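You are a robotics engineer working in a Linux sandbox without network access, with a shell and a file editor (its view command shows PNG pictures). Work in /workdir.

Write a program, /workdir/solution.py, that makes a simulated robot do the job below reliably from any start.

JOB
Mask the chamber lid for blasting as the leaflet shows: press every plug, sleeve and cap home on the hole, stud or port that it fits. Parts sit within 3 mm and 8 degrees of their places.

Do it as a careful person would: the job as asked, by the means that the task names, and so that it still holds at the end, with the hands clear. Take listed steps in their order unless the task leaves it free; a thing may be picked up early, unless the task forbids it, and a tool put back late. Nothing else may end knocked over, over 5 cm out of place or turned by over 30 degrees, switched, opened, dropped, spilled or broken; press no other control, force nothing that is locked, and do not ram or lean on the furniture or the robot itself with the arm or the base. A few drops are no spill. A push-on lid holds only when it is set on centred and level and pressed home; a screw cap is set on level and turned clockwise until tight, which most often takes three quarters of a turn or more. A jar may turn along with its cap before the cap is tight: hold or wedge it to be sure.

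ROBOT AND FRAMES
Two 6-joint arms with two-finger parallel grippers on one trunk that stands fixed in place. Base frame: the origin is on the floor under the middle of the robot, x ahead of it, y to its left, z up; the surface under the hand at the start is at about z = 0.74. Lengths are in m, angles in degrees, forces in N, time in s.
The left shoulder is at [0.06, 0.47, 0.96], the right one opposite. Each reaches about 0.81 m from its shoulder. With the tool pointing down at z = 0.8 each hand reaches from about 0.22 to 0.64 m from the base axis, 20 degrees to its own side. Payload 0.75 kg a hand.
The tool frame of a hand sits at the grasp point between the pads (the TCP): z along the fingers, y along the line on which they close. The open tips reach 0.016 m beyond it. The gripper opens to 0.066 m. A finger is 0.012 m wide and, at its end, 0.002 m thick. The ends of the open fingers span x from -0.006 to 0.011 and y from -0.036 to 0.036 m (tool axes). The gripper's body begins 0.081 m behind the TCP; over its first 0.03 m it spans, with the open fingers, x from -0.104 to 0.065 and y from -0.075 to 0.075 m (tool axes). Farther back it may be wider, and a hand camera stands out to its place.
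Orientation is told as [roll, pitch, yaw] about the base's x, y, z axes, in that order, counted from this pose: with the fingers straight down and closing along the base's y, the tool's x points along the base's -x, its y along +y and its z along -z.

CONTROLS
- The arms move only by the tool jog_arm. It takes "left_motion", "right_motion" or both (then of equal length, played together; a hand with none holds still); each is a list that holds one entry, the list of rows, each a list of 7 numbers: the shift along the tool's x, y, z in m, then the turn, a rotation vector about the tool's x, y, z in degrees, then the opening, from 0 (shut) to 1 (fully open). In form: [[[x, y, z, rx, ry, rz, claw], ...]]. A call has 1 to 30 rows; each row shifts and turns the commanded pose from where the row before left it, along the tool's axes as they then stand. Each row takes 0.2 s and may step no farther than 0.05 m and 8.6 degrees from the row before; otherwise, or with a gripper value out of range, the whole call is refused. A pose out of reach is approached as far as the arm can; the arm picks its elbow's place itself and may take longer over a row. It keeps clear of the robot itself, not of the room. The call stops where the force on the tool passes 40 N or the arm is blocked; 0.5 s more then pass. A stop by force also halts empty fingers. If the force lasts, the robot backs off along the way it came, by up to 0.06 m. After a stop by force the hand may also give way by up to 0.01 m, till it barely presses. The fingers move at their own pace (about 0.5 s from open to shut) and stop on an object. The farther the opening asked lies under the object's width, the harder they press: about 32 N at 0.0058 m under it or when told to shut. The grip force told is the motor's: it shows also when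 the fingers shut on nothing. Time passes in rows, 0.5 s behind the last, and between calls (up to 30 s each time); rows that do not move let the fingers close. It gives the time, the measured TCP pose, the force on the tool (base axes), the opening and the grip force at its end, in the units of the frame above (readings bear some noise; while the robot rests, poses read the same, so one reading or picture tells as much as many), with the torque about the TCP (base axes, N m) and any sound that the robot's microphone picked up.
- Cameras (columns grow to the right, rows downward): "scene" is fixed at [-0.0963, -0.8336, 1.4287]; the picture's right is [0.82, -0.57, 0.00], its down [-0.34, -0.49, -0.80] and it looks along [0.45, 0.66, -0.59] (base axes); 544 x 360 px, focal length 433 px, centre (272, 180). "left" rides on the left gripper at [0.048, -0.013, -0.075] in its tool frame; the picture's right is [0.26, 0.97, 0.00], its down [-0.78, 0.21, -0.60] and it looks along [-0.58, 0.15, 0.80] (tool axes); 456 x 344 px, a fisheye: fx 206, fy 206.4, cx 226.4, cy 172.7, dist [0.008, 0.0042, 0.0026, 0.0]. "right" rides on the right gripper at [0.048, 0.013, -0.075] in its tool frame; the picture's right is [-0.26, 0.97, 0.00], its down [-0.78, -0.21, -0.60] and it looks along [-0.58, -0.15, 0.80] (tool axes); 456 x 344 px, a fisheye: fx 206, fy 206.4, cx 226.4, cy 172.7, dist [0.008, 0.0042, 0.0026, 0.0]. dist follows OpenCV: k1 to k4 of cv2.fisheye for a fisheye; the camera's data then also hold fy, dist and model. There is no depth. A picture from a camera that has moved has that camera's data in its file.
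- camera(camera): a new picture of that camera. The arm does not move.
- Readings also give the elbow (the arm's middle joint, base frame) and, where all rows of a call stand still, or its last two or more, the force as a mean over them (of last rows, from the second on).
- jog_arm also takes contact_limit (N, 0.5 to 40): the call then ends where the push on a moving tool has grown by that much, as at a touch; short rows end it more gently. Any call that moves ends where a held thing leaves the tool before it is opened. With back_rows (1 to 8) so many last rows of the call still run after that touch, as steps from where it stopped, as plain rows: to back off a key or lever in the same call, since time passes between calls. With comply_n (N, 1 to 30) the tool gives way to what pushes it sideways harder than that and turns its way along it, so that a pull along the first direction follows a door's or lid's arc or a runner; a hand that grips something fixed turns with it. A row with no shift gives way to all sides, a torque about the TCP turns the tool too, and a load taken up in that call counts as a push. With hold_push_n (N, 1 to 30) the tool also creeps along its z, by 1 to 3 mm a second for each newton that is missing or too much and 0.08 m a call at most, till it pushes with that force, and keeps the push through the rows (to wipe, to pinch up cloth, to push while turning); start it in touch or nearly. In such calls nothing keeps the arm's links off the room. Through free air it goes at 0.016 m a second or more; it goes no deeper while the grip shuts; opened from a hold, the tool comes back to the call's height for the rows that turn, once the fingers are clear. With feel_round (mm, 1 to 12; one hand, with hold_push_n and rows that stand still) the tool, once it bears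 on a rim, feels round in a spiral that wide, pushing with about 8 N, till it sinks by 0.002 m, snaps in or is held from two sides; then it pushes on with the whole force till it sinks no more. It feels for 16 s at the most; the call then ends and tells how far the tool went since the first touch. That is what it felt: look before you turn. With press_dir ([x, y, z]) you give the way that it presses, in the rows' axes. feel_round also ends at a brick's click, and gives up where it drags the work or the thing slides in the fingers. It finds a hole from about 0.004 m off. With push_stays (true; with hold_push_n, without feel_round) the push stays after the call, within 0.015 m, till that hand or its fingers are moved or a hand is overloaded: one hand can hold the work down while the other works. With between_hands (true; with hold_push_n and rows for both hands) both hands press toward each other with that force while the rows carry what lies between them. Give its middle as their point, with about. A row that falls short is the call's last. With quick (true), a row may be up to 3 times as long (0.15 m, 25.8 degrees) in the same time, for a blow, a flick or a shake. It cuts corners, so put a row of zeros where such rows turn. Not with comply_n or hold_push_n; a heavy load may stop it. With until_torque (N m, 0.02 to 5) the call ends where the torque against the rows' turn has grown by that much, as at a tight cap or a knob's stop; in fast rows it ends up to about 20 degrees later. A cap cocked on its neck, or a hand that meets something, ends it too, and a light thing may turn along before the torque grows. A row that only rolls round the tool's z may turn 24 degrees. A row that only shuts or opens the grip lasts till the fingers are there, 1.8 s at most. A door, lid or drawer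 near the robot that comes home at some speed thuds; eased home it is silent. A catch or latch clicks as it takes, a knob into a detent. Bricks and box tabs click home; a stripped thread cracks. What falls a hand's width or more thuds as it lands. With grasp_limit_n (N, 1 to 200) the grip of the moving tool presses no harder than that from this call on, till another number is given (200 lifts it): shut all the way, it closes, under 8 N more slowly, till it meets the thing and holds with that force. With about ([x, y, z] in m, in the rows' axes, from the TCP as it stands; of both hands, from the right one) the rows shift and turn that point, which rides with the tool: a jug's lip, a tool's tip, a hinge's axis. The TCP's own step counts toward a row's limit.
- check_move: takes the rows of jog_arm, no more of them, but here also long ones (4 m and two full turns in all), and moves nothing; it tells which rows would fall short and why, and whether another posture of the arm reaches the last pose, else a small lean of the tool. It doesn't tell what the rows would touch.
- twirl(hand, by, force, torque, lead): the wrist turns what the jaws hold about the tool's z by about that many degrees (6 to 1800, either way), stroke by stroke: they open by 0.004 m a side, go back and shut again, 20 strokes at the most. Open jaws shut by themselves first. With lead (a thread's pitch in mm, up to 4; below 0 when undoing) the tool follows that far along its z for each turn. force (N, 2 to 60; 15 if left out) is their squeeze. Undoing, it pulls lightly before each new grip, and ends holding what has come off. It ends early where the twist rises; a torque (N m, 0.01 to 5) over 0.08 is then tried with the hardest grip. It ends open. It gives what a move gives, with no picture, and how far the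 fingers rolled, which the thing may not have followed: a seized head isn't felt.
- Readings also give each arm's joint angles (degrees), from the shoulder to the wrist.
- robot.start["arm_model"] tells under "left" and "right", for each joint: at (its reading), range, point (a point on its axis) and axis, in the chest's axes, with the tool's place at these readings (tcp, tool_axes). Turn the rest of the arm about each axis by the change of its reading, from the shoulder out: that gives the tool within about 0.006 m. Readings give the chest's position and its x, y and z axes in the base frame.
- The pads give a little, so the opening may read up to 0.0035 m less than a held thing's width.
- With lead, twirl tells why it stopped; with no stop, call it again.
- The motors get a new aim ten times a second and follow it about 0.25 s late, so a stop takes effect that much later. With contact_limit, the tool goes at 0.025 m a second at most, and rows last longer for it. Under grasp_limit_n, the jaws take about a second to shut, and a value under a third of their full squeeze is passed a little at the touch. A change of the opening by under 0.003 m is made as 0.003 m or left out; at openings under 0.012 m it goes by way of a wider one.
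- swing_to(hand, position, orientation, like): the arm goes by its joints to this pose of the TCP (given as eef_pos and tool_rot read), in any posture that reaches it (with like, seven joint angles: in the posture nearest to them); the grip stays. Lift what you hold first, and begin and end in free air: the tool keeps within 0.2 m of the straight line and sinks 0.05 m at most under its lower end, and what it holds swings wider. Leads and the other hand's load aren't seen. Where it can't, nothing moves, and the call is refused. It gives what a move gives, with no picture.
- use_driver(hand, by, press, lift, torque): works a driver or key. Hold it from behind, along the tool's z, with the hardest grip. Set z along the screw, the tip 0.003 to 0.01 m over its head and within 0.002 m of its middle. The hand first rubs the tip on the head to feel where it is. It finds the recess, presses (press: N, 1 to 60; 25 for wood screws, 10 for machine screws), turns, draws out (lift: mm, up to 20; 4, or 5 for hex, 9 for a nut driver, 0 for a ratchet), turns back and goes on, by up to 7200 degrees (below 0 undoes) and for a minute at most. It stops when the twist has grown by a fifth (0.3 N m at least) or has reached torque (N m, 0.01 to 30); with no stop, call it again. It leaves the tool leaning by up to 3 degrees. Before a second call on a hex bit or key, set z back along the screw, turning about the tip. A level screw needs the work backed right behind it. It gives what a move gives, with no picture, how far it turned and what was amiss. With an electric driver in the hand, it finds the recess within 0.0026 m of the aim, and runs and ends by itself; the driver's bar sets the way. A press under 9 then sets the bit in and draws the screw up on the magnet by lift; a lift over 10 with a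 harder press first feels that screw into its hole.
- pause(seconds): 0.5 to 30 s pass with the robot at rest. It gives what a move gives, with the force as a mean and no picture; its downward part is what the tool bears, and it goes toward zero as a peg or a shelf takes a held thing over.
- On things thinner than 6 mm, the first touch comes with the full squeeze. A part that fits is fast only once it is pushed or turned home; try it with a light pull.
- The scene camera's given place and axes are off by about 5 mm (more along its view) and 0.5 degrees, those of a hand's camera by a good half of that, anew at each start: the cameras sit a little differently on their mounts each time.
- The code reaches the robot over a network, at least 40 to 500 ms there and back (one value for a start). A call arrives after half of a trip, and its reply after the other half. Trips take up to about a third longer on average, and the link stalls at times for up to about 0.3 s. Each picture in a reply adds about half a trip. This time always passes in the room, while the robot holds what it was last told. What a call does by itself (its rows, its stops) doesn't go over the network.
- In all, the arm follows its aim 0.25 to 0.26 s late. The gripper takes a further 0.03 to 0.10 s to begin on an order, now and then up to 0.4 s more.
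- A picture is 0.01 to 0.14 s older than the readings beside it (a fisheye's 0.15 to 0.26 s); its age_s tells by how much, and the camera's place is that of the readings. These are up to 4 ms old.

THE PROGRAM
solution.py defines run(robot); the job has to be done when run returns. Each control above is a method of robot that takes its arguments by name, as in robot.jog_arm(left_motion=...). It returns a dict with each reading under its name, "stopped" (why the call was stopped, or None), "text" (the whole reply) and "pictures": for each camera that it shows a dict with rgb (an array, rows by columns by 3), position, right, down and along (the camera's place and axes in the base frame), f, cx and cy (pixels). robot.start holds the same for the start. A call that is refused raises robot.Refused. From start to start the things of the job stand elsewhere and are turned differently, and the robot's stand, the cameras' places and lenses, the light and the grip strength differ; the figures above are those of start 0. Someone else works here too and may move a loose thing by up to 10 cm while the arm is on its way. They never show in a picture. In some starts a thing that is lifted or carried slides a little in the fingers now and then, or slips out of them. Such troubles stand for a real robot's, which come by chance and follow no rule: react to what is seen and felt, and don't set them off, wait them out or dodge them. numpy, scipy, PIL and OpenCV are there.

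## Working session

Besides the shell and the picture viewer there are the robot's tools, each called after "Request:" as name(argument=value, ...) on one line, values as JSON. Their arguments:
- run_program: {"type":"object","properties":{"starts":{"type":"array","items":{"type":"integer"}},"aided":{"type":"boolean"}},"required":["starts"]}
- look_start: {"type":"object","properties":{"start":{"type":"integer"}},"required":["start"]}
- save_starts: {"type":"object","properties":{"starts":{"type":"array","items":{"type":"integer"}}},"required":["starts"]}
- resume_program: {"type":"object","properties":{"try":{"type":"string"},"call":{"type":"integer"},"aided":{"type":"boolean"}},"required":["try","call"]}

Start 0 reads:
clock: 0.0
left_eef_pos: [0.3341, 0.1164, 1.0228]
left_tool_rot: [1.0, 0.8, -0.2]
left_ft_force: [0.8, -0.8, 0.0]
left_moment: [0.0, 0.04, -0.01]
left_opening: 0.0659
left_grasp_force: 0.2
left_joint angles: [52.2, 18.6, 0.0, 72.0, 0.0, 90.8, 52.0]
left_elbow: [0.153, 0.3499, 1.2249]
right_eef_pos: [0.3558, -0.2191, 1.0441]
right_tool_rot: [-0.7, 1.0, 0.3]
right_ft_force: [-0.2, -1.0, 0.3]
right_moment: [-0.05, 0.01, 0.01]
right_opening: 0.0659
right_grasp_force: 0.1
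right_joint angles: [40.3, 6.3, 0.0, 85.2, 0.1, 89.8, 39.9]
right_elbow: [0.1298, -0.41, 1.252]
chest position: [0.0001, 0.0001, 0.96]
chest axes: [[1.0, 0.0, 0.0], [0.0, 1.0, 0.0], [0.0, 0.0, 1.0]]
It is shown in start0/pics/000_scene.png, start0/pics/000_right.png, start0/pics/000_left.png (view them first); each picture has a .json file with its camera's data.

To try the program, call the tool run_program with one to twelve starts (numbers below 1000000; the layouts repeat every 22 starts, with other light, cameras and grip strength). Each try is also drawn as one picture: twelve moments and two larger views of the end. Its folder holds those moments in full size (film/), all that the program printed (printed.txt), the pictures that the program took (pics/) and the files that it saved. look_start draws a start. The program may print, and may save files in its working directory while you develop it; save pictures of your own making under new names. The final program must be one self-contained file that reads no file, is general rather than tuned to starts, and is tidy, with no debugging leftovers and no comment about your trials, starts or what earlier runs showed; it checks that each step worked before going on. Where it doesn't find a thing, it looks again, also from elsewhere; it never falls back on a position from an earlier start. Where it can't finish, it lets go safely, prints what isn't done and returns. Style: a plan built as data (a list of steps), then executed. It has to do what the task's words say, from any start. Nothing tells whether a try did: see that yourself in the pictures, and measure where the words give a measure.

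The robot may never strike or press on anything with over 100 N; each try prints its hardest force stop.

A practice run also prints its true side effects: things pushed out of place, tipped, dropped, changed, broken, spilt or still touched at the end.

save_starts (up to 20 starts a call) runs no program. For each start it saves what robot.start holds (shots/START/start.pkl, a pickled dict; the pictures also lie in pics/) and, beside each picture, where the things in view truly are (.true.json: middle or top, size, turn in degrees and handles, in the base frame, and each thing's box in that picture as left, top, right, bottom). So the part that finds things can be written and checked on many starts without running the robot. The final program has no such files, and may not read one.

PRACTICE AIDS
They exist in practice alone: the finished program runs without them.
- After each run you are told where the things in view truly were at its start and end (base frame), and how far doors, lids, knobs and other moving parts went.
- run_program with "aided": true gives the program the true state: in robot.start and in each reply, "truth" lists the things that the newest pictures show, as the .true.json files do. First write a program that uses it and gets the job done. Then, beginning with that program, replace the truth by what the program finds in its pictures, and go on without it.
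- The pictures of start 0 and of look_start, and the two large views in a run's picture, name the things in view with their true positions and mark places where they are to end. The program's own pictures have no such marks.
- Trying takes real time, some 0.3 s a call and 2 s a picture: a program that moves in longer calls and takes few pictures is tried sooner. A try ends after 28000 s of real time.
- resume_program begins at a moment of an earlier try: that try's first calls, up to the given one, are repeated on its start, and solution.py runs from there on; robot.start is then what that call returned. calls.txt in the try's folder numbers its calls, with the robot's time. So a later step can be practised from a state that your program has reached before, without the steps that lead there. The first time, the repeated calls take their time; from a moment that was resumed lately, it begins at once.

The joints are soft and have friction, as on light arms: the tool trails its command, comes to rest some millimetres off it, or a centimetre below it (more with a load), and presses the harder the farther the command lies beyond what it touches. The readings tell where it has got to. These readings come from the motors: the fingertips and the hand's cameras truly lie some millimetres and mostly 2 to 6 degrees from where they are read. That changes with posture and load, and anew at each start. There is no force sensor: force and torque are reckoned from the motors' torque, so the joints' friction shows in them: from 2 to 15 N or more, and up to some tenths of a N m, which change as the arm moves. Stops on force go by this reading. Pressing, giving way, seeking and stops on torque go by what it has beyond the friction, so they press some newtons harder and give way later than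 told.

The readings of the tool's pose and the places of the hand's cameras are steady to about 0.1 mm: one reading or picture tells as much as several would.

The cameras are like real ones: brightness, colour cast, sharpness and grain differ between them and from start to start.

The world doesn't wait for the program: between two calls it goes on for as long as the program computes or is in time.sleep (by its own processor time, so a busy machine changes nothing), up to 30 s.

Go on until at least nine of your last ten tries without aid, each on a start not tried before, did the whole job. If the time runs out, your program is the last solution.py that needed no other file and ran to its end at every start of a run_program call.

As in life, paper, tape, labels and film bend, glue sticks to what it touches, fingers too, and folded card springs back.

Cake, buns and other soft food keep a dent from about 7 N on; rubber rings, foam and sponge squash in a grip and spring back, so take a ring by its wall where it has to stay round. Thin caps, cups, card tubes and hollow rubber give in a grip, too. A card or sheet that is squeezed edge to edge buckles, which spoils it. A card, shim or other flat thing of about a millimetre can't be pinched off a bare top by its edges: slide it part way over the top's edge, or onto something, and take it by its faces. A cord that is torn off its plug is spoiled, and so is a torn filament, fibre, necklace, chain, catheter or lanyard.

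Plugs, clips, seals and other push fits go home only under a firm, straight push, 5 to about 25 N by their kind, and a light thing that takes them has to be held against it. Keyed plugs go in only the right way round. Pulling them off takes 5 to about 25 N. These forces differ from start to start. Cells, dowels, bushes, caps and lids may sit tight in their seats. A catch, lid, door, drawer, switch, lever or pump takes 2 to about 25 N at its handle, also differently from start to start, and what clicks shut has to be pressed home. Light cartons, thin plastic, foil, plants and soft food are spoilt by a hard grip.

```bash
cd /workdir; ls -laR . | head -50; cat start0/pics/*.json; nproc; python3 -V; pip list 2>/dev/null
```

```text
.:
total 16
drwxr-xr-x  4 agent agent 4096 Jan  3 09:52 .
drwxr-xr-x 22 root  root  4096 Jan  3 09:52 ..
drwxr-xr-x  2 agent agent 4096 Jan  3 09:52 pics
drwxr-xr-x  3 agent agent 4096 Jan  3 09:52 start0

./pics:
total 8
drwxr-xr-x 2 agent agent 4096 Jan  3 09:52 .
drwxr-xr-x 4 agent agent 4096 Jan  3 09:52 ..

./start0:
total 12
drwxr-xr-x 3 agent agent 4096 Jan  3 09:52 .
drwxr-xr-x 4 agent agent 4096 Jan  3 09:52 ..
drwxr-xr-x 2 agent agent 4096 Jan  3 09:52 pics

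./start0/pics:
total 796
drwxr-xr-x 2 agent agent   4096 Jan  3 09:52 .
drwxr-xr-x 3 agent agent   4096 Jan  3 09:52 ..
-rw-r--r-- 1 agent agent    265 Jan  1  1970 000_left.json
-rw-r--r-- 1 agent agent 220831 Jan  1  1970 000_left.png
-rw-r--r-- 1 agent agent    272 Jan  1  1970 000_right.json
-rw-r--r-- 1 agent agent 239106 Jan  1  1970 000_right.png
-rw-r--r-- 1 agent agent    200 Jan  1  1970 000_scene.json
-rw-r--r-- 1 agent agent 328218 Jan  1  1970 000_scene.png
{"position": [0.287, 0.1027, 1.0982], "right": [-0.2538, 0.967, 0.0209], "down": [0.7848, 0.1932, 0.5889], "along": [0.5654, 0.1658, -0.808], "f": 206.0, "cx": 226.4, "cy": 172.7, "fy": 206.4, "dist": [0.008, 0.0042, 0.0026, 0.0], "model": "fisheye", "age_s": 0.19}{"position": [0.3092, -0.2055, 1.1196], "right": [0.2501, 0.9681, -0.0172], "down": [0.7877, -0.1931, 0.5851], "along": [0.5631, -0.1598, -0.8108], "f": 206.0, "cx": 226.4, "cy": 172.7, "fy": 206.4, "dist": [0.008, 0.0042, 0.0026, 0.0], "model": "fisheye", "age_s": 0.194}{"position": [-0.0963, -0.8336, 1.4287], "right": [0.8245, -0.5658, 0.0], "down": [-0.3366, -0.4905, -0.8038], "along": [0.4548, 0.6628, -0.5949], "f": 432.9, "cx": 272.0, "cy": 180.0, "age_s": 0.108}2
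Python 3.13.15
```

View /workdir/start0/pics/000_scene.png

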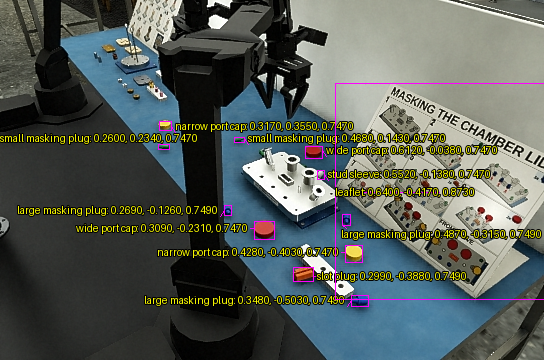

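View /workdir/start0/pics/000_right.png

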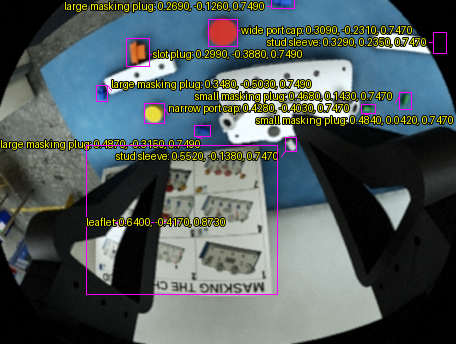

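View /workdir/start0/pics/000_left.png

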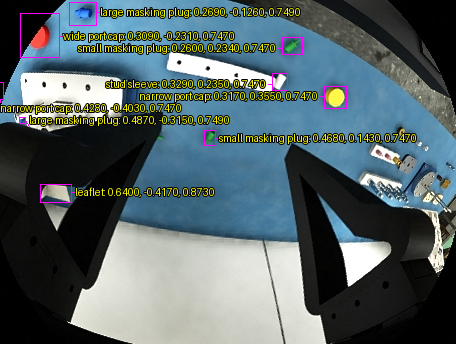

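Request:
save_starts(starts=[0,1,2,3,4,5,6,7,8,9,10,11,12,13,14,15,16,17,18,19])

```text
shots/0: start.pkl, pics/000_scene.true.json, pics/000_right.true.json, pics/000_left.true.json
shots/1: start.pkl, pics/000_scene.true.json, pics/000_right.true.json, pics/000_left.true.json
shots/2: start.pkl, pics/000_scene.true.json, pics/000_right.true.json, pics/000_left.true.json
shots/3: start.pkl, pics/000_scene.true.json, pics/000_right.true.json, pics/000_left.true.json
shots/4: start.pkl, pics/000_scene.true.json, pics/000_right.true.json, pics/000_left.true.json
shots/5: start.pkl, pics/000_scene.true.json, pics/000_right.true.json, pics/000_left.true.json
shots/6: start.pkl, pics/000_scene.true.json, pics/000_right.true.json, pics/000_left.true.json
shots/7: start.pkl, pics/000_scene.true.json, pics/000_right.true.json, pics/000_left.true.json
shots/8: start.pkl, pics/000_scene.true.json, pics/000_right.true.json, pics/000_left.true.json
shots/9: start.pkl, pics/000_scene.true.json, pics/000_right.true.json, pics/000_left.true.json
shots/10: start.pkl, pics/000_scene.true.json, pics/000_right.true.json, pics/000_left.true.json
shots/11: start.pkl, pics/000_scene.true.json, pics/000_right.true.json, pics/000_left.true.json
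shots/12: start.pkl, pics/000_scene.true.json, pics/000_right.true.json, pics/000_left.true.json
shots/13: start.pkl, pics/000_scene.true.json, pics/000_right.true.json, pics/000_left.true.json
shots/14: start.pkl, pics/000_scene.true.json, pics/000_right.true.json, pics/000_left.true.json
shots/15: start.pkl, pics/000_scene.true.json, pics/000_right.true.json, pics/000_left.true.json
shots/16: start.pkl, pics/000_scene.true.json, pics/000_right.true.json, pics/000_left.true.json
shots/17: start.pkl, pics/000_scene.true.json, pics/000_right.true.json, pics/000_left.true.json
shots/18: start.pkl, pics/000_scene.true.json, pics/000_right.true.json, pics/000_left.true.json
shots/19: start.pkl, pics/000_scene.true.json, pics/000_right.true.json, pics/000_left.true.json
```

Request:
look_start(start=1)

```text
clock: 0.0
left_eef_pos: [0.3164, 0.159, 1.0789]
left_tool_rot: [1.0, 0.9, -0.2]
left_ft_force: [-0.5, 0.4, -0.8]
left_moment: [0.01, 0.04, -0.03]
left_opening: 0.066
left_grasp_force: 0.1
left_joint angles: [50.5, 9.7, 0.0, 73.9, 0.1, 97.6, 50.2]
left_elbow: [0.1299, 0.3861, 1.246]
right_eef_pos: [0.3852, -0.1587, 0.9743]
right_tool_rot: [-1.0, 0.9, 0.2]
right_ft_force: [-0.6, -0.3, -1.0]
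right_moment: [0.07, -0.01, 0.0]
right_opening: 0.066
right_grasp_force: 0.0
right_joint angles: [43.8, 20.0, 0.0, 79.1, 0.0, 82.2, 43.5]
right_elbow: [0.175, -0.3599, 1.221]
chest position: [0.0001, 0.0001, 0.9599]
chest axes: [[1.0, 0.0, 0.0], [0.0, 1.0, 0.0], [0.0, 0.0, 1.0]]
pictures: runs/002_start1/pics/000_scene.png, runs/002_start1/pics/000_right.png, runs/002_start1/pics/000_left.png
```

```bash
cd /workdir; ls -R shots/0; cat shots/0/pics/*.true.json; python3 -c "
import pickle
d=pickle.load(open('shots/0/start.pkl','rb'))
for k,v in d.items():
    if k=='pictures':
        for c,p in v.items(): print(c,{a:(b if a!='rgb' else b.shape) for a,b in p.items()})
    else: print(k,repr(v))
"; python3 -c "import cv2,scipy,numpy,PIL;print(cv2.__version__,scipy.__version__,numpy.__version__,PIL.__version__)"; python3 -c "import matplotlib"; which gcc
```

```text
shots/0:
pics
start.pkl

shots/0/pics:
000_left.json
000_left.png
000_left.true.json
000_right.json
000_right.png
000_right.true.json
000_scene.json
000_scene.png
000_scene.true.json
{"time_s": 0.0, "things": [{"name": "small masking plug", "centre": [0.26, 0.234, 0.747], "size": [0.015, 0.015, 0.03], "yaw": -28.0, "tilt": 96, "foot_top_z": [0.738, 0.756], "box": [282, 37, 302, 54]}, {"name": "small masking plug", "centre": [0.484, 0.042, 0.747], "size": [0.015, 0.015, 0.03], "yaw": -162.0, "tilt": 95, "foot_top_z": [0.737, 0.757]}, {"name": "small masking plug", "centre": [0.468, 0.143, 0.747], "size": [0.015, 0.015, 0.03], "yaw": 161.0, "tilt": 96, "foot_top_z": [0.738, 0.756], "box": [204, 130, 215, 145]}, {"name": "large masking plug", "centre": [0.269, -0.126, 0.749], "size": [0.019, 0.019, 0.03], "yaw": 148.0, "tilt": 95, "foot_top_z": [0.737, 0.762], "box": [69, 2, 96, 25]}, {"name": "large masking plug",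 "centre": [0.348, -0.503, 0.749], "size": [0.019, 0.019, 0.03], "yaw": -94.0, "tilt": 95, "foot_top_z": [0.737, 0.762]}, {"name": "large masking plug", "centre": [0.487, -0.315, 0.749], "size": [0.019, 0.019, 0.03], "yaw": 50.0, "tilt": 96, "foot_top_z": [0.738, 0.76], "box": [19, 117, 25, 123]}, {"name": "stud sleeve", "centre": [0.552, -0.138, 0.747], "size": [0.014, 0.014, 0.026], "yaw": 26.0, "tilt": 90, "foot_top_z": [0.74, 0.754]}, {"name": "stud sleeve", "centre": [0.329, 0.235, 0.747], "size": [0.014, 0.014, 0.026], "yaw": -11.0, "tilt": 90, "foot_top_z": [0.74, 0.754], "box": [272, 73, 287, 90]}, {"name": "slot plug", "centre": [0.299, -0.388, 0.749], "size": [0.044, 0.02, 0.026], "yaw": 166.0, "tilt": 106, "foot_top_z": [0.736, 0.763]}, {"name": "wide port cap", "centre": [0.612, -0.038, 0.747], "size": [0.047, 0.047, 0.014], "yaw": -178.0, "tilt": 0, "foot_top_z": [0.74, 0.754]}, {"name": "wide port cap", "centre": [0.309, -0.231, 0.747], "size": [0.047, 0.047, 0.014], "yaw": 69.0, "tilt": 0, "foot_top_z": [0.74, 0.754], "box": [20, 13, 59, 57]}, {"name": "narrow port cap", "centre": [0.317, 0.355, 0.747], "size": [0.037, 0.037, 0.014], "yaw": 40.0, "tilt": 0, "foot_top_z": [0.74, 0.754], "box": [324, 86, 346, 108]}, {"name": "narrow port cap", "centre": [0.428, -0.403, 0.747], "size": [0.037, 0.037, 0.014], "yaw": -36.0, "tilt": 0, "foot_top_z": [0.74, 0.754], "box": [-5, 82, 3, 99]}, {"name": "leaflet", "centre": [0.64, -0.417, 0.873], "size": [0.42, 0.193, 0.265], "yaw": -91.0, "tilt": 0, "foot_top_z": [0.74, 1.005], "box": [40, 184, 71, 202]}]}{"time_s": 0.0, "things": [{"name": "small masking plug", "centre": [0.26, 0.234, 0.747], "size": [0.015, 0.015, 0.03], "yaw": -28.0, "tilt": 96, "foot_top_z": [0.738, 0.756]}, {"name": "small masking plug", "centre":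 [0.484, 0.042, 0.747], "size": [0.015, 0.015, 0.03], "yaw": -162.0, "tilt": 95, "foot_top_z": [0.737, 0.757], "box": [361, 104, 375, 113]}, {"name": "small masking plug", "centre": [0.468, 0.143, 0.747], "size": [0.015, 0.015, 0.03], "yaw": 161.0, "tilt": 96, "foot_top_z": [0.738, 0.756], "box": [399, 92, 411, 109]}, {"name": "large masking plug", "centre": [0.269, -0.126, 0.749], "size": [0.019, 0.019, 0.03], "yaw": 148.0, "tilt": 95, "foot_top_z": [0.737, 0.762], "box": [271, -6, 294, 8]}, {"name": "large masking plug", "centre": [0.348, -0.503, 0.749], "size": [0.019, 0.019, 0.03], "yaw": -94.0, "tilt": 95, "foot_top_z": [0.737, 0.762], "box": [96, 85, 107, 101]}, {"name": "large masking plug", "centre": [0.487, -0.315, 0.749], "size": [0.019, 0.019, 0.03], "yaw": 50.0, "tilt": 96, "foot_top_z": [0.738, 0.76], "box": [194, 125, 210, 136]}, {"name": "stud sleeve", "centre": [0.552, -0.138, 0.747], "size": [0.014, 0.014, 0.026], "yaw": 26.0, "tilt": 90, "foot_top_z": [0.74, 0.754], "box": [285, 137, 296, 151]}, {"name": "stud sleeve", "centre": [0.329, 0.235, 0.747], "size": [0.014, 0.014, 0.026], "yaw": -11.0, "tilt": 90, "foot_top_z": [0.74, 0.754], "box": [433, 32, 446, 53]}, {"name": "slot plug", "centre": [0.299, -0.388, 0.749], "size": [0.044, 0.02, 0.026], "yaw": 166.0, "tilt": 106, "foot_top_z": [0.736, 0.763], "box": [126, 38, 149, 66]}, {"name": "wide port cap", "centre": [0.612, -0.038, 0.747], "size": [0.047, 0.047, 0.014], "yaw": -178.0, "tilt": 0, "foot_top_z": [0.74, 0.754]}, {"name": "wide port cap", "centre": [0.309, -0.231, 0.747], "size": [0.047, 0.047, 0.014], "yaw": 69.0, "tilt": 0, "foot_top_z": [0.74, 0.754], "box": [208, 19, 237, 46]}, {"name": "narrow port cap", "centre": [0.317, 0.355, 0.747], "size": [0.037, 0.037, 0.014], "yaw": 40.0, "tilt":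 0, "foot_top_z": [0.74, 0.754]}, {"name": "narrow port cap", "centre": [0.428, -0.403, 0.747], "size": [0.037, 0.037, 0.014], "yaw": -36.0, "tilt": 0, "foot_top_z": [0.74, 0.754], "box": [144, 103, 164, 123]}, {"name": "leaflet", "centre": [0.64, -0.417, 0.873], "size": [0.42, 0.193, 0.265], "yaw": -91.0, "tilt": 0, "foot_top_z": [0.74, 1.005], "box": [86, 145, 277, 294]}]}{"time_s": 0.0, "things": [{"name": "small masking plug", "centre": [0.26, 0.234, 0.747], "size": [0.015, 0.015, 0.03], "yaw": -28.0, "tilt": 96, "foot_top_z": [0.738, 0.756], "box": [158, 144, 169, 149]}, {"name": "small masking plug", "centre": [0.484, 0.042, 0.747], "size": [0.015, 0.015, 0.03], "yaw": -162.0, "tilt": 95, "foot_top_z": [0.737, 0.757]}, {"name": "small masking plug", "centre": [0.468, 0.143, 0.747], "size": [0.015, 0.015, 0.03], "yaw": 161.0, "tilt": 96, "foot_top_z": [0.738, 0.756], "box": [234, 137, 244, 142]}, {"name": "large masking plug", "centre": [0.269, -0.126, 0.749], "size": [0.019, 0.019, 0.03], "yaw": 148.0, "tilt": 95, "foot_top_z": [0.737, 0.762], "box": [224, 205, 231, 215]}, {"name": "large masking plug", "centre": [0.348, -0.503, 0.749], "size": [0.019, 0.019, 0.03], "yaw": -94.0, "tilt": 95, "foot_top_z": [0.737, 0.762], "box": [351, 295, 368, 306]}, {"name": "large masking plug", "centre": [0.487, -0.315, 0.749], "size": [0.019, 0.019, 0.03], "yaw": 50.0, "tilt": 96, "foot_top_z": [0.738, 0.76], "box": [342, 214, 350, 225]}, {"name": "stud sleeve", "centre": [0.552, -0.138, 0.747], "size": [0.014, 0.014, 0.026], "yaw": 26.0, "tilt": 90, "foot_top_z": [0.74, 0.754], "box": [317, 170, 324, 179]}, {"name": "stud sleeve", "centre": [0.329, 0.235, 0.747], "size": [0.014, 0.014, 0.026], "yaw": -11.0, "tilt": 90, "foot_top_z": [0.74, 0.754]}, {"name": "slot plug", "centre":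 [0.299, -0.388, 0.749], "size": [0.044, 0.02, 0.026], "yaw": 166.0, "tilt": 106, "foot_top_z": [0.736, 0.763], "box": [293, 267, 313, 281]}, {"name": "wide port cap", "centre": [0.612, -0.038, 0.747], "size": [0.047, 0.047, 0.014], "yaw": -178.0, "tilt": 0, "foot_top_z": [0.74, 0.754], "box": [305, 146, 322, 158]}, {"name": "wide port cap", "centre": [0.309, -0.231, 0.747], "size": [0.047, 0.047, 0.014], "yaw": 69.0, "tilt": 0, "foot_top_z": [0.74, 0.754], "box": [254, 221, 274, 239]}, {"name": "narrow port cap", "centre": [0.317, 0.355, 0.747], "size": [0.037, 0.037, 0.014], "yaw": 40.0, "tilt": 0, "foot_top_z": [0.74, 0.754], "box": [159, 121, 171, 130]}, {"name": "narrow port cap", "centre": [0.428, -0.403, 0.747], "size": [0.037, 0.037, 0.014], "yaw": -36.0, "tilt": 0, "foot_top_z": [0.74, 0.754], "box": [345, 245, 362, 262]}, {"name": "leaflet", "centre": [0.64, -0.417, 0.873], "size": [0.42, 0.193, 0.265], "yaw": -91.0, "tilt": 0, "foot_top_z": [0.74, 1.005], "box": [335, 83, 544, 299]}]}stopped None
text 'clock: 0.0\nleft_eef_pos: [0.3341, 0.1164, 1.0228]\nleft_tool_rot: [1.0, 0.8, -0.2]\nleft_ft_force: [0.8, -0.8, 0.0]\nleft_moment: [0.0, 0.04, -0.01]\nleft_opening: 0.0659\nleft_grasp_force: 0.2\nleft_joint angles: [52.2, 18.6, 0.0, 72.0, 0.0, 90.8, 52.0]\nleft_elbow: [0.153, 0.3499, 1.2249]\nright_eef_pos: [0.3558, -0.2191, 1.0441]\nright_tool_rot: [-0.7, 1.0, 0.3]\nright_ft_force: [-0.2, -1.0, 0.3]\nright_moment: [-0.05, 0.01, 0.01]\nright_opening: 0.0659\nright_grasp_force: 0.1\nright_joint angles: [40.3, 6.3, 0.0, 85.2, 0.1, 89.8, 39.9]\nright_elbow: [0.1298, -0.41, 1.252]\nchest position: [0.0001, 0.0001, 0.96]\nchest axes: [[1.0, 0.0, 0.0], [0.0, 1.0, 0.0], [0.0, 0.0, 1.0]]'
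clock 0.0
left_eef_pos [0.3341, 0.1164, 1.0228]
left_tool_rot [1.0, 0.8, -0.2]
left_ft_force [0.8, -0.8, 0.0]
left_moment [0.0, 0.04, -0.01]
left_opening 0.0659
left_grasp_force 0.2
left_joint angles [52.2, 18.6, 0.0, 72.0, 0.0, 90.8, 52.0]
left_elbow [0.153, 0.3499, 1.2249]
right_eef_pos [0.3558, -0.2191, 1.0441]
right_tool_rot [-0.7, 1.0, 0.3]
right_ft_force [-0.2, -1.0, 0.3]
right_moment [-0.05, 0.01, 0.01]
right_opening 0.0659
right_grasp_force 0.1
right_joint angles [40.3, 6.3, 0.0, 85.2, 0.1, 89.8, 39.9]
right_elbow [0.1298, -0.41, 1.252]
chest position [0.0001, 0.0001, 0.96]
chest axes [[1.0, 0.0, 0.0], [0.0, 1.0, 0.0], [0.0, 0.0, 1.0]]
scene {'position': array([-0.0963, -0.8336,  1.4287]), 'right': array([ 0.8245, -0.5658,  0.    ]), 'down': array([-0.3366, -0.4905, -0.8038]), 'along': array([ 0.4548,  0.6628, -0.5949]), 'f': 432.9, 'cx': 272.0, 'cy': 180.0, 'age_s': 0.108, 'rgb': (360, 544, 3)}
right {'position': array([ 0.3092, -0.2055,  1.1196]), 'right': array([ 0.2501,  0.9681, -0.0172]), 'down': array([ 0.7877, -0.1931,  0.5851]), 'along': array([ 0.5631, -0.1598, -0.8108]), 'f': 206.0, 'cx': 226.4, 'cy': 172.7, 'fy': 206.4, 'dist': array([0.008 , 0.0042, 0.0026, 0.    ]), 'model': 'fisheye', 'age_s': 0.194, 'rgb': (344, 456, 3)}
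left {'position': array([0.287 , 0.1027, 1.0982]), 'right': array([-0.2538,  0.967 ,  0.0209]), 'down': array([0.7848, 0.1932, 0.5889]), 'along': array([ 0.5654,  0.1658, -0.808 ]), 'f': 206.0, 'cx': 226.4, 'cy': 172.7, 'fy': 206.4, 'dist': array([0.008 , 0.0042, 0.0026, 0.    ]), 'model': 'fisheye', 'age_s': 0.19, 'rgb': (344, 456, 3)}
arm_model {'left': {'at': [52.21, 18.59, 0.0, 71.96, 0.04, 90.77, 52.0], 'range': [[-175.0, 175.0], [-104.0, 70.0], [0.0, 0.0], [2.0, 178.0], [-175.0, 175.0], [-105.0, 126.0], [-175.0, 175.0]], 'point': [[0.06, 0.47, -0.0481], [0.06, 0.47, 0.0], [0.06, 0.47, 0.0], [0.1532, 0.3498, 0.2654], [0.2757, 0.1918, 0.2635], [0.337, 0.1127, 0.2625], [0.3355, 0.1146, 0.1578]], 'axis': [[0.0, 0.0, -1.0], [0.7903, 0.6127, 0.0], [0.0, 0.0, 0.0], [0.7903, 0.6127, 0.0], [-0.6127, 0.7902, 0.0095], [0.7903, 0.6128, -0.0006], [0.0146, -0.0178, 0.9997]], 'slides': [False, False, False, False, False, False, False], 'tcp': [0.3342, 0.1163, 0.0628], 'tool_axes': [[-0.9999, 0.0028, 0.0138], [0.003, 0.9998, 0.0177], [-0.0138, 0.0178, -0.9997]]}, 'right': {'at': [40.29, 6.35, 0.0, 85.15, 0.09, 89.78, 39.94], 'range': [[-175.0, 175.0], [-104.0, 70.0], [0.0, 0.0], [2.0, 178.0], [-175.0, 175.0], [-105.0, 126.0], [-175.0, 175.0]], 'point': [[0.06, -0.47, -0.048], [0.06, -0.47, 0.0], [0.06, -0.47, 0.0], [0.1304, -0.4103, 0.2916], [0.2829, -0.281, 0.2863], [0.3592, -0.2164, 0.2837], [0.3573, -0.2177, 0.179]], 'axis': [[0.0, 0.0, 1.0], [-0.6466, 0.7628, 0.0], [0.0, 0.0, 0.0], [-0.6466, 0.7628, 0.0], [0.7625, 0.6464, -0.0262], [-0.6466, 0.7628, 0.0016], [-0.018, -0.0132, -0.9998]], 'slides': [False, False, False, False, False, False, False], 'tcp': [0.3557, -0.219, 0.084], 'tool_axes': [[-0.9998, -0.0051, 0.0173], [-0.0054, 0.9999, -0.0131], [-0.0172, -0.0132, -0.9998]]}}
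4.12.0 1.16.1 2.3.5 12.3.0Traceback (most recent call last):
  File "<string>", line 1, in <module>
    import matplotlib
ModuleNotFoundError: No module named 'matplotlib'
which: no gcc in (/usr/local/sbin:/usr/local/bin:/usr/sbin:/usr/bin:/sbin:/bin)
```

View /workdir/runs/002_start1/pics/000_scene.png

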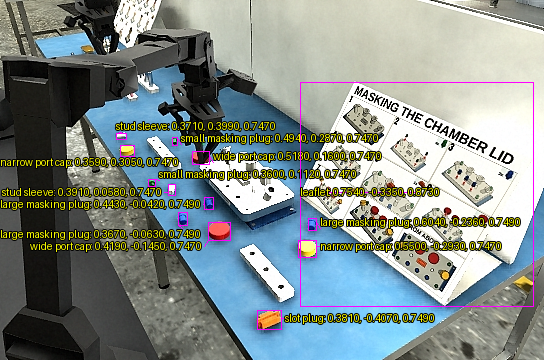

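```bash
cd /workdir; mkdir -p tmp; cat > tools.py <<'EOF'
import cv2, numpy as np, sys
def up(src, dst, box=None, s=3):
    im=cv2.imread(src)
    if box: im=im[box[1]:box[3], box[0]:box[2]]
    cv2.imwrite(dst, cv2.resize(im,None,fx=s,fy=s,interpolation=cv2.INTER_CUBIC))
def sheet(srcs,dst,cols=3,s=1.0,labels=None):
    ims=[cv2.imread(x) if isinstance(x,str) else x for x in srcs]
    ims=[cv2.resize(i,None,fx=s,fy=s,interpolation=cv2.INTER_CUBIC if s>1 else cv2.INTER_AREA) if s!=1 else i.copy() for i in ims]
    h=max(i.shape[0] for i in ims); w=max(i.shape[1] for i in ims)
    rows=(len(ims)+cols-1)//cols
    out=np.zeros((rows*h,cols*w,3),np.uint8)
    for k,i in enumerate(ims):
        if labels: cv2.putText(i,str(labels[k]),(3,14),0,0.5,(0,255,255),1)
        r,c=divmod(k,cols); out[r*h:r*h+i.shape[0],c*w:c*w+i.shape[1]]=i
    cv2.imwrite(dst,out)
EOF
python3 -c "
from tools import *
up('shots/1/pics/000_scene.png','tmp/a.png',(290,70,544,320),5)
sheet([f'shots/{i}/pics/000_scene.png' for i in range(12)],'tmp/b.png',3,1,list(range(12)))
"
```

```text
(no output)
```

View /workdir/tmp/a.png

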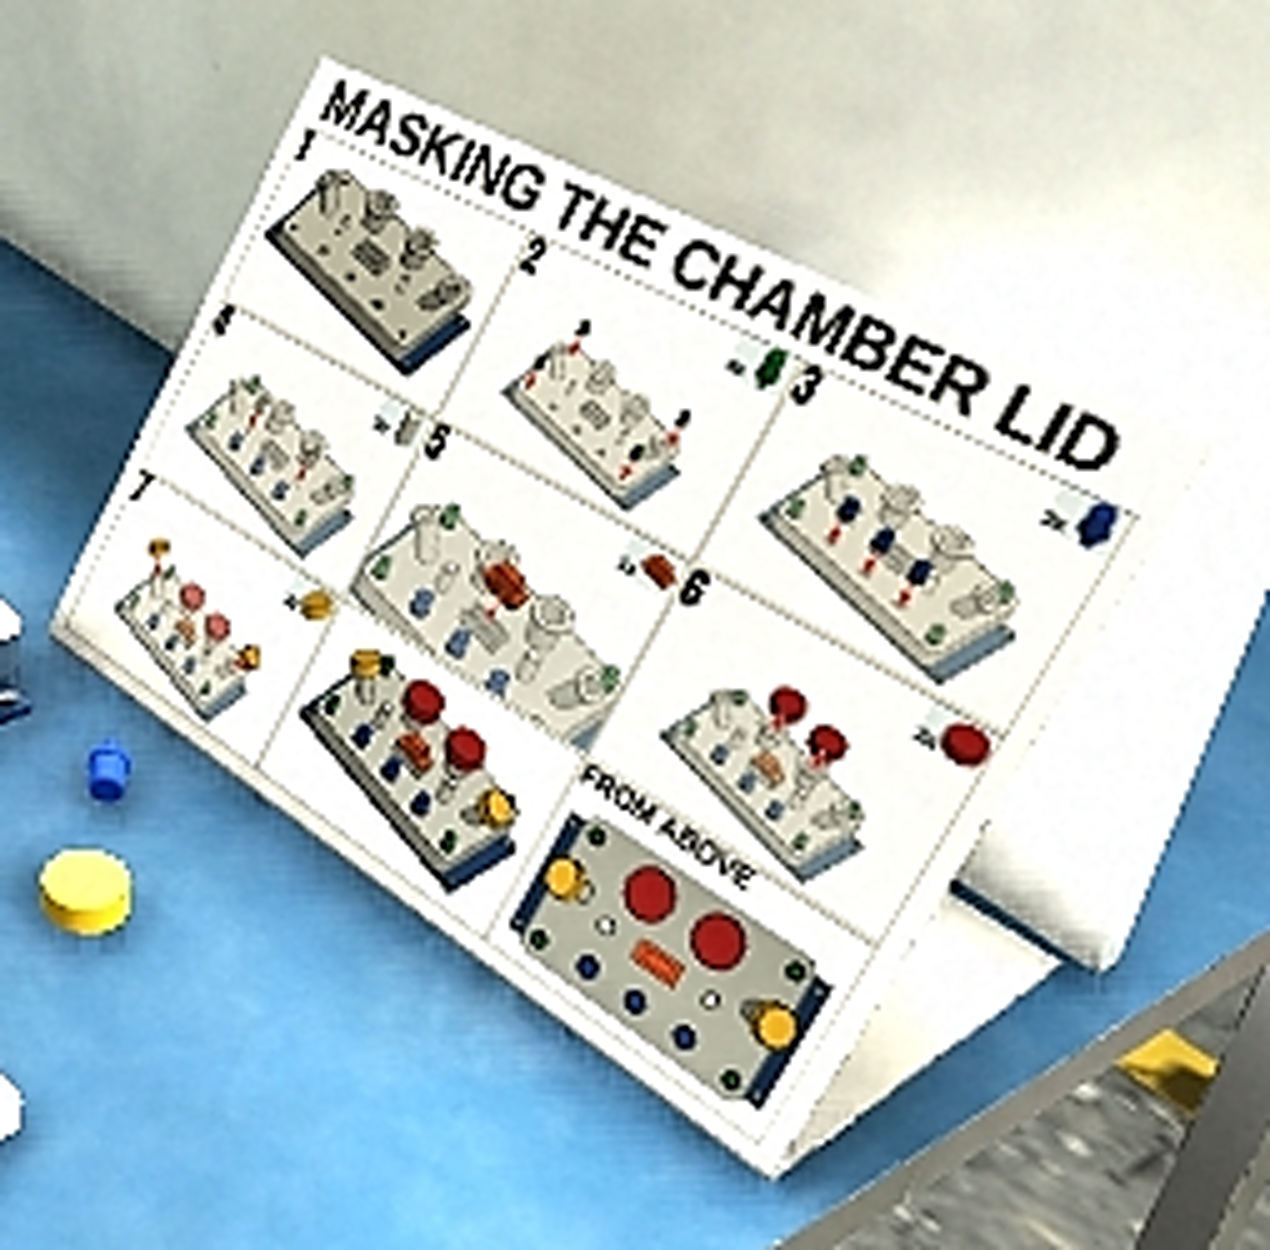

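View /workdir/tmp/b.png

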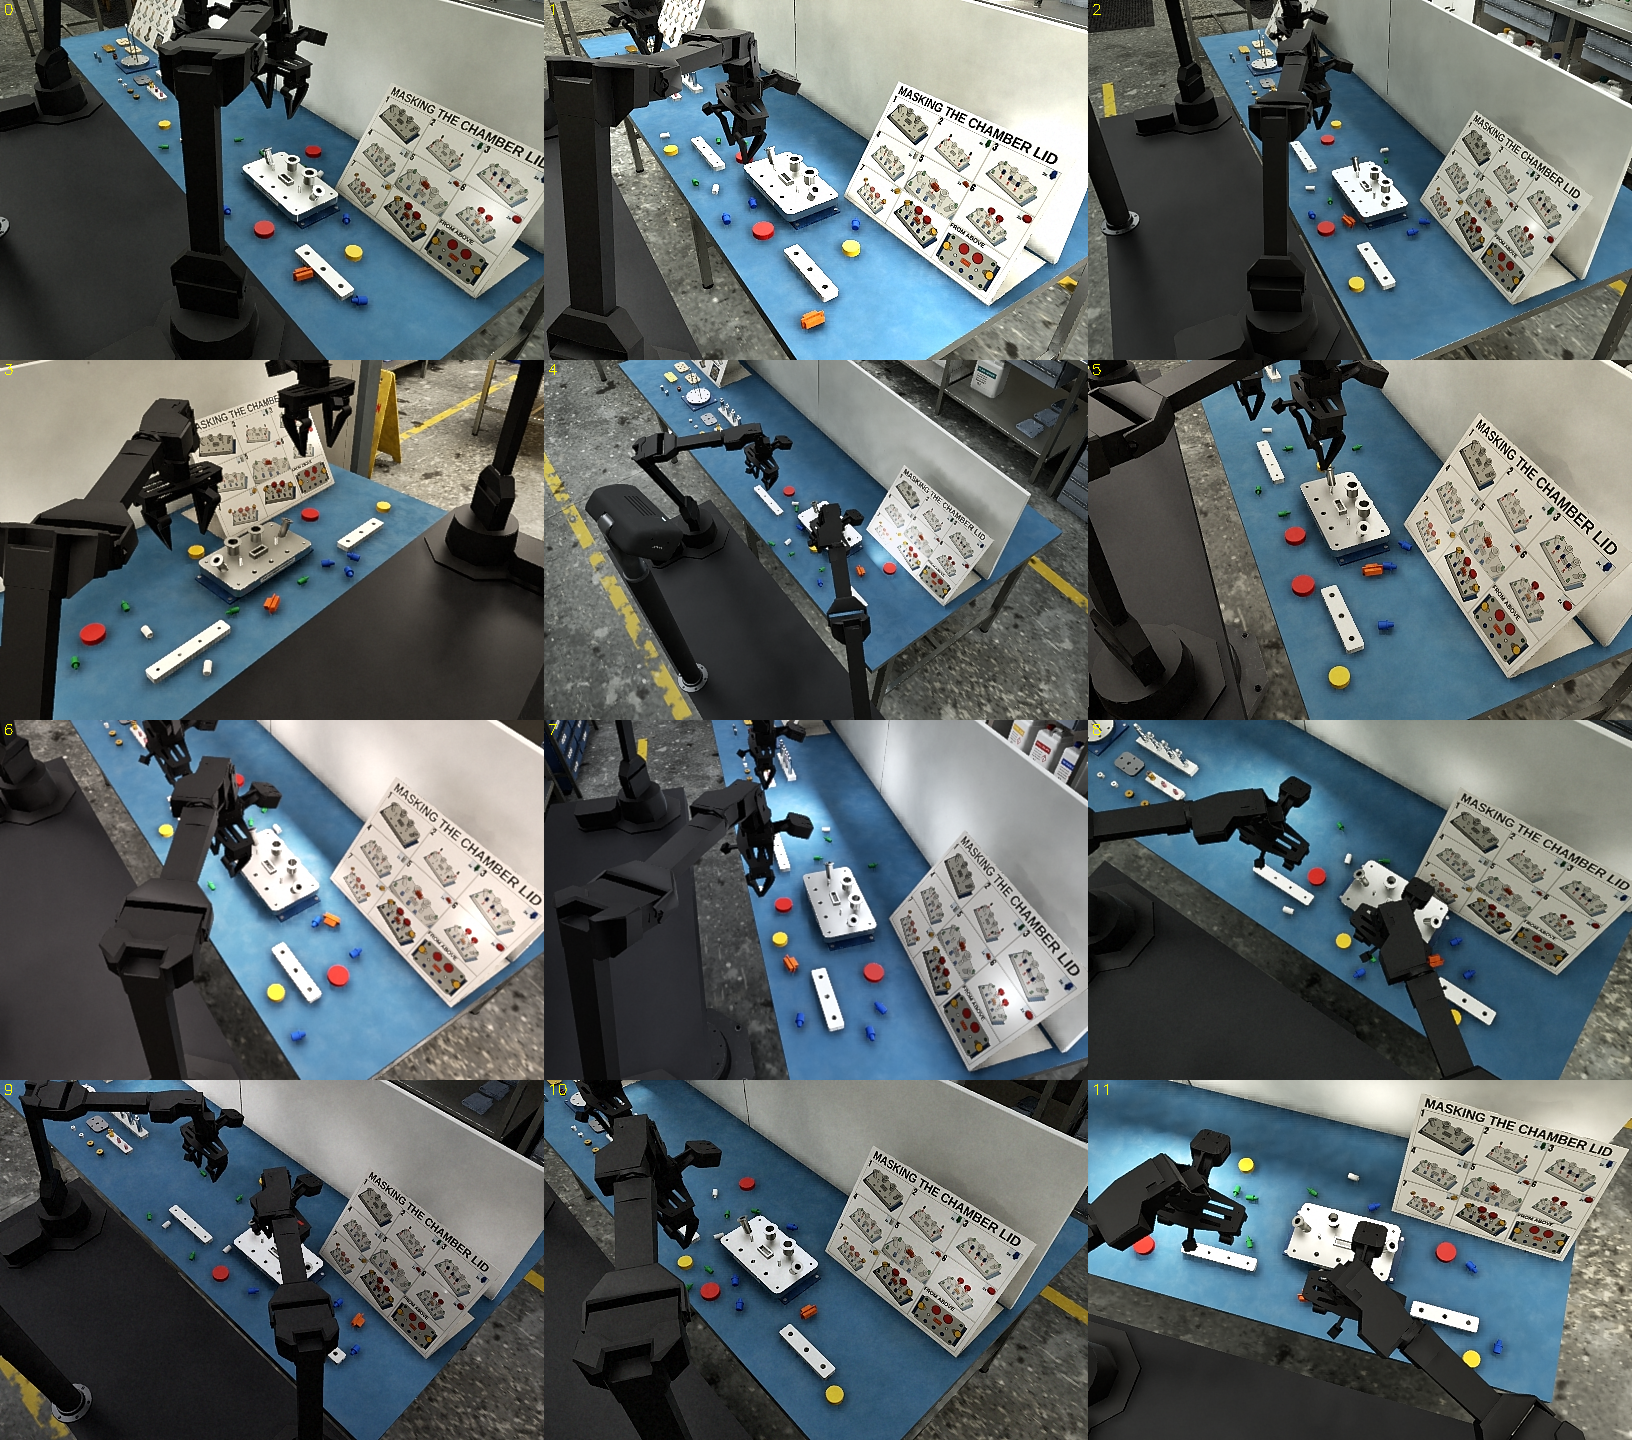

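Request:
save_starts(starts=[20,21,22,23,24,25])

```text
shots/20: start.pkl, pics/000_scene.true.json, pics/000_right.true.json, pics/000_left.true.json
shots/21: start.pkl, pics/000_scene.true.json, pics/000_right.true.json, pics/000_left.true.json
shots/22: start.pkl, pics/000_scene.true.json, pics/000_right.true.json, pics/000_left.true.json
shots/23: start.pkl, pics/000_scene.true.json, pics/000_right.true.json, pics/000_left.true.json
shots/24: start.pkl, pics/000_scene.true.json, pics/000_right.true.json, pics/000_left.true.json
shots/25: start.pkl, pics/000_scene.true.json, pics/000_right.true.json, pics/000_left.true.json
```

```bash
cd /workdir; python3 -c "
import json,glob,collections
names=collections.Counter()
for s in range(20):
    T={}
    for c in ['scene','left','right']:
        for t in json.load(open(f'shots/{s}/pics/000_{c}.true.json'))['things']:
            T[(t['name'],tuple(t['centre']))]=t
    print(s,len(T),' '.join(f\"{t['name'][:2]}{t['name'].split()[-1][0]}({t['centre'][0]:.2f},{t['centre'][1]:.2f},{t['tilt']})\" for t in T.values()))
    for t in T.values(): names[t['name']]+=1
print(names)
"
```

```text
0 14 smp(0.26,0.23,96) smp(0.48,0.04,95) smp(0.47,0.14,96) lap(0.27,-0.13,95) lap(0.35,-0.50,95) lap(0.49,-0.32,96) sts(0.55,-0.14,90) sts(0.33,0.23,90) slp(0.30,-0.39,106) wic(0.61,-0.04,0) wic(0.31,-0.23,0) nac(0.32,0.35,0) nac(0.43,-0.40,0) lel(0.64,-0.42,0)
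1 15 smp(0.57,0.34,96) smp(0.49,0.29,95) smp(0.55,0.24,96) smp(0.36,0.11,95) lap(0.60,-0.24,96) lap(0.44,-0.04,96) lap(0.37,-0.06,96) sts(0.37,0.40,90) sts(0.39,0.06,90) slp(0.38,-0.41,106) wic(0.52,0.16,0) wic(0.42,-0.14,0) nac(0.36,0.30,0) nac(0.55,-0.29,0) lel(0.75,-0.34,0)
2 14 smp(0.34,0.43,96) smp(0.33,-0.02,95) smp(0.36,0.38,95) smp(0.57,0.10,96) lap(0.48,-0.24,96) lap(0.26,-0.06,96) lap(0.53,-0.21,96) sts(0.30,0.06,90) sts(0.60,0.16,90) slp(0.35,-0.13,106) wic(0.45,0.30,0) wic(0.28,-0.13,0) nac(0.52,0.39,0) nac(0.27,-0.34,0)
3 14 smp(0.47,0.25,95) smp(0.32,-0.22,95) smp(0.54,0.10,96) smp(0.36,-0.04,95) lap(0.30,-0.36,96) lap(0.32,-0.30,96) lap(0.27,-0.31,96) sts(0.28,0.09,90) sts(0.44,0.12,90) slp(0.32,-0.11,106) wic(0.51,0.19,0) wic(0.49,-0.43,0) nac(0.58,-0.12,0) nac(0.37,-0.60,0)
4 14 smp(0.46,0.43,96) smp(0.31,0.26,96) smp(0.36,0.13,96) smp(0.28,0.34,96) lap(0.41,0.34,96) lap(0.33,0.09,96) lap(0.32,-0.09,96) sts(0.34,0.31,90) sts(0.47,0.46,90) slp(0.48,0.04,106) wic(0.49,0.53,0) wic(0.57,-0.01,0) nac(0.62,0.25,0) nac(0.41,0.23,0)
5 15 smp(0.45,0.17,96) smp(0.33,0.03,95) smp(0.63,0.10,96) smp(0.37,-0.08,96) lap(0.59,-0.28,95) lap(0.53,-0.32,96) lap(0.46,-0.45,96) sts(0.53,0.16,90) sts(0.42,0.28,90) slp(0.49,-0.32,106) wic(0.37,-0.16,0) wic(0.34,-0.30,0) nac(0.52,0.06,0) nac(0.34,-0.52,0) lel(0.71,-0.42,0)
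6 14 smp(0.45,0.25,95) smp(0.61,0.17,96) smp(0.55,0.15,95) smp(0.34,0.01,96) lap(0.31,-0.43,96) lap(0.50,-0.23,96) lap(0.53,-0.34,95) sts(0.59,0.09,90) sts(0.40,0.36,90) slp(0.54,-0.24,106) wic(0.60,0.33,0) wic(0.46,-0.36,0) nac(0.33,0.25,0) nac(0.33,-0.32,0)
7 14 smp(0.55,0.22,96) smp(0.56,0.40,95) smp(0.70,0.14,96) smp(0.60,0.31,96) lap(0.51,-0.36,96) lap(0.55,-0.31,96) lap(0.37,-0.29,96) sts(0.35,0.13,90) sts(0.61,0.36,90) slp(0.38,-0.14,106) wic(0.40,0.05,0) wic(0.57,-0.22,0) nac(0.39,0.42,0) nac(0.37,-0.06,0)
8 15 smp(0.46,0.41,96) smp(0.35,-0.06,95) smp(0.59,0.05,96) smp(0.61,0.20,96) lap(0.45,-0.28,96) lap(0.30,-0.06,96) lap(0.51,-0.22,96) sts(0.54,0.13,90) sts(0.34,0.18,90) slp(0.43,-0.20,59) wic(0.46,0.17,0) wic(0.36,-0.14,0) nac(0.35,0.02,0) nac(0.34,-0.30,0) lel(0.67,-0.25,0)
9 15 smp(0.51,0.43,95) smp(0.27,0.19,95) smp(0.27,0.40,95) smp(0.52,0.26,95) lap(0.46,-0.21,96) lap(0.32,-0.02,96) lap(0.38,-0.34,96) sts(0.29,0.34,90) sts(0.36,0.14,90) slp(0.46,-0.29,106) wic(0.29,0.08,0) wic(0.57,0.04,0) nac(0.63,0.26,0) nac(0.30,-0.20,0) lel(0.62,-0.28,0)
10 14 smp(0.51,0.17,95) smp(0.29,0.02,96) smp(0.36,0.04,96) smp(0.58,0.12,96) lap(0.39,-0.04,96) lap(0.61,0.00,96) lap(0.35,-0.10,96) sts(0.54,0.27,90) sts(0.45,0.11,90) slp(0.46,-0.23,106) wic(0.63,0.23,0) wic(0.32,-0.03,0) nac(0.33,0.10,0) nac(0.37,-0.42,0)
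11 14 smp(0.56,0.35,96) smp(0.44,0.28,95) smp(0.55,0.31,96) smp(0.61,0.18,96) lap(0.61,0.02,96) lap(0.36,-0.33,96) lap(0.52,-0.24,96) sts(0.67,0.09,90) sts(0.41,0.09,90) slp(0.35,0.11,106) wic(0.37,0.52,0) wic(0.54,-0.17,0) nac(0.63,0.35,0) nac(0.31,-0.28,0)
12 15 smp(0.59,0.18,96) smp(0.40,0.03,96) smp(0.26,0.25,95) smp(0.61,-0.14,96) lap(0.35,-0.20,96) lap(0.29,-0.44,96) lap(0.48,-0.51,96) sts(0.27,-0.06,90) sts(0.56,-0.15,90) slp(0.43,-0.34,106) wic(0.28,-0.13,0) wic(0.29,-0.29,0) nac(0.27,0.09,0) nac(0.48,-0.45,0) lel(0.66,-0.42,0)
13 14 smp(0.36,0.27,96) smp(0.29,0.03,95) smp(0.57,0.31,96) lap(0.46,-0.13,96) lap(0.41,-0.15,96) lap(0.31,-0.09,96) sts(0.25,0.09,90) sts(0.32,0.46,90) slp(0.38,-0.20,106) wic(0.26,0.15,0) wic(0.24,-0.02,0) nac(0.48,0.29,0) nac(0.42,-0.26,0) lel(0.61,-0.21,0)
14 15 smp(0.54,0.29,95) smp(0.50,0.36,96) smp(0.27,0.11,96) smp(0.42,0.43,95) lap(0.42,-0.27,96) lap(0.51,-0.41,96) lap(0.34,-0.13,96) sts(0.48,0.21,90) sts(0.27,0.30,90) slp(0.27,-0.33,106) wic(0.32,0.04,0) wic(0.55,0.03,0) nac(0.61,0.12,0) nac(0.29,-0.08,0) lel(0.66,-0.25,0)
15 15 smp(0.29,0.46,95) smp(0.58,0.39,95) smp(0.47,0.20,96) smp(0.29,0.05,95) lap(0.59,0.04,95) lap(0.31,-0.14,96) lap(0.29,-0.07,96) sts(0.26,0.35,90) sts(0.29,0.26,90) slp(0.31,-0.34,96) wic(0.42,0.28,0) wic(0.42,-0.41,0) nac(0.67,0.20,0) nac(0.47,-0.21,0) lel(0.65,-0.28,0)
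16 15 smp(0.35,0.18,96) smp(0.54,-0.04,95) smp(0.37,-0.12,95) smp(0.29,-0.10,96) lap(0.31,-0.51,96) lap(0.45,-0.68,96) lap(0.36,-0.40,96) sts(0.62,-0.29,90) sts(0.33,-0.01,90) slp(0.33,-0.32,106) wic(0.36,-0.24,0) wic(0.47,-0.54,0) nac(0.63,-0.20,0) nac(0.55,-0.43,0) lel(0.70,-0.54,0)
17 15 smp(0.42,0.28,95) smp(0.37,0.30,95) smp(0.34,0.04,95) smp(0.31,0.21,95) lap(0.28,-0.21,96) lap(0.51,-0.35,96) lap(0.40,-0.38,96) sts(0.56,0.20,90) sts(0.30,-0.13,90) slp(0.31,-0.04,106) wic(0.51,0.12,0) wic(0.29,-0.48,0) nac(0.40,0.14,0) nac(0.44,-0.29,0) lel(0.66,-0.33,0)
18 14 smp(0.64,0.19,96) smp(0.33,0.25,95) smp(0.61,0.11,96) smp(0.53,0.19,96) lap(0.31,-0.11,96) lap(0.51,-0.23,96) lap(0.49,-0.34,96) sts(0.52,0.34,90) sts(0.38,0.11,90) slp(0.53,-0.25,106) wic(0.34,-0.02,0) wic(0.49,-0.46,0) nac(0.47,0.32,0) nac(0.63,-0.04,0)
19 15 smp(0.60,0.17,96) smp(0.36,0.34,95) smp(0.43,0.17,95) smp(0.31,0.24,95) lap(0.38,-0.02,96) lap(0.59,0.02,96) lap(0.35,-0.17,96) sts(0.53,0.25,90) sts(0.37,0.06,90) slp(0.31,-0.10,106) wic(0.73,0.22,0) wic(0.35,0.13,0) nac(0.46,0.40,0) nac(0.48,-0.33,0) lel(0.69,-0.28,0)
Counter({'small masking plug': 78, 'large masking plug': 60, 'stud sleeve': 40, 'wide port cap': 40, 'narrow port cap': 40, 'slot plug': 20, 'leaflet': 12})
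```

```bash
cd /workdir; cat > solution.py <<'EOF'
import numpy as np, pickle, time
from scipy.spatial.transform import Rotation as Rot
R0=np.diag([-1.,1,-1])
def rpy2R(r): return Rot.from_euler('xyz',r,degrees=True).as_matrix()@R0
def run(robot):
    st={'r':robot.start}
    log=[]
    def pose(h): 
        r=st['r']; return np.array(r[h+'_eef_pos']), rpy2R(r[h+'_tool_rot'])
    def go(h,p,R,claw=1.0):
        p0,Ra=pose(h)
        rv=Rot.from_matrix(Ra.T@R).as_rotvec()
        n=int(max(1,np.ceil(np.linalg.norm(p-p0)/0.04),np.ceil(np.degrees(np.linalg.norm(rv))/8)))
        rows=[]
        for i in range(n):
            Ri=Ra@Rot.from_rotvec(rv*i/n).as_matrix()
            rows.append([*(Ri.T@(p-p0)/n),*np.degrees(rv/n),claw])
        rows=[[float(x) for x in r] for r in rows]
        t=time.time()
        r=robot.jog_arm(**{h+'_motion':[rows]}); st['r']=r
        p1,R1=pose(h)
        print(h,'n',n,'err',np.round((p1-p)*1e3,1),np.round(Rot.from_matrix(R1@R.T).as_rotvec(degrees=True),1),r['stopped'],list(r['pictures']),'t',r['clock'],round(time.time()-t,2))
        return r
    def cam(c):
        t=time.time()
        r=robot.camera(camera=c); log.append((c,r,st['r'])); print('cam',c,round(time.time()-t,2)); return r
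    r=go('right',np.array([0.42,-0.12,0.92]),rpy2R([0,0,0]))
    print(r['text']); print(r.keys())
    r=cam('right'); print(r['text']); print(r.keys())
    for k in range(3):
        r=robot.jog_arm(right_motion=[[[0,0,0,0,0,0,1]]]); st['r']=r; print(r['right_eef_pos'],r['right_tool_rot'])
    go('right',np.array([0.45,-0.10,0.86]),rpy2R([0,20,0])); cam('right')
    go('right',np.array([0.42,-0.12,0.86]),rpy2R([0,0,0])); cam('right')
    go('right',np.array([0.36,-0.39,0.86]),rpy2R([0,0,0])); cam('right')
    go('right',np.array([0.32,-0.39,0.80]),rpy2R([0,0,0])); cam('right')
    go('right',np.array([0.35,-0.50,0.79]),rpy2R([0,0,0])); cam('right')
    go('left',np.array([0.35,0.16,0.84]),rpy2R([0,0,0])); cam('left')
    go('left',np.array([0.33,0.235,0.78]),rpy2R([0,0,0])); cam('left')
    go('left',np.array([0.27,0.235,0.775]),rpy2R([0,0,0])); cam('left')
    cam('scene')
    pickle.dump(log,open('log.pkl','wb'))
EOF
```

```text
(no output)
```

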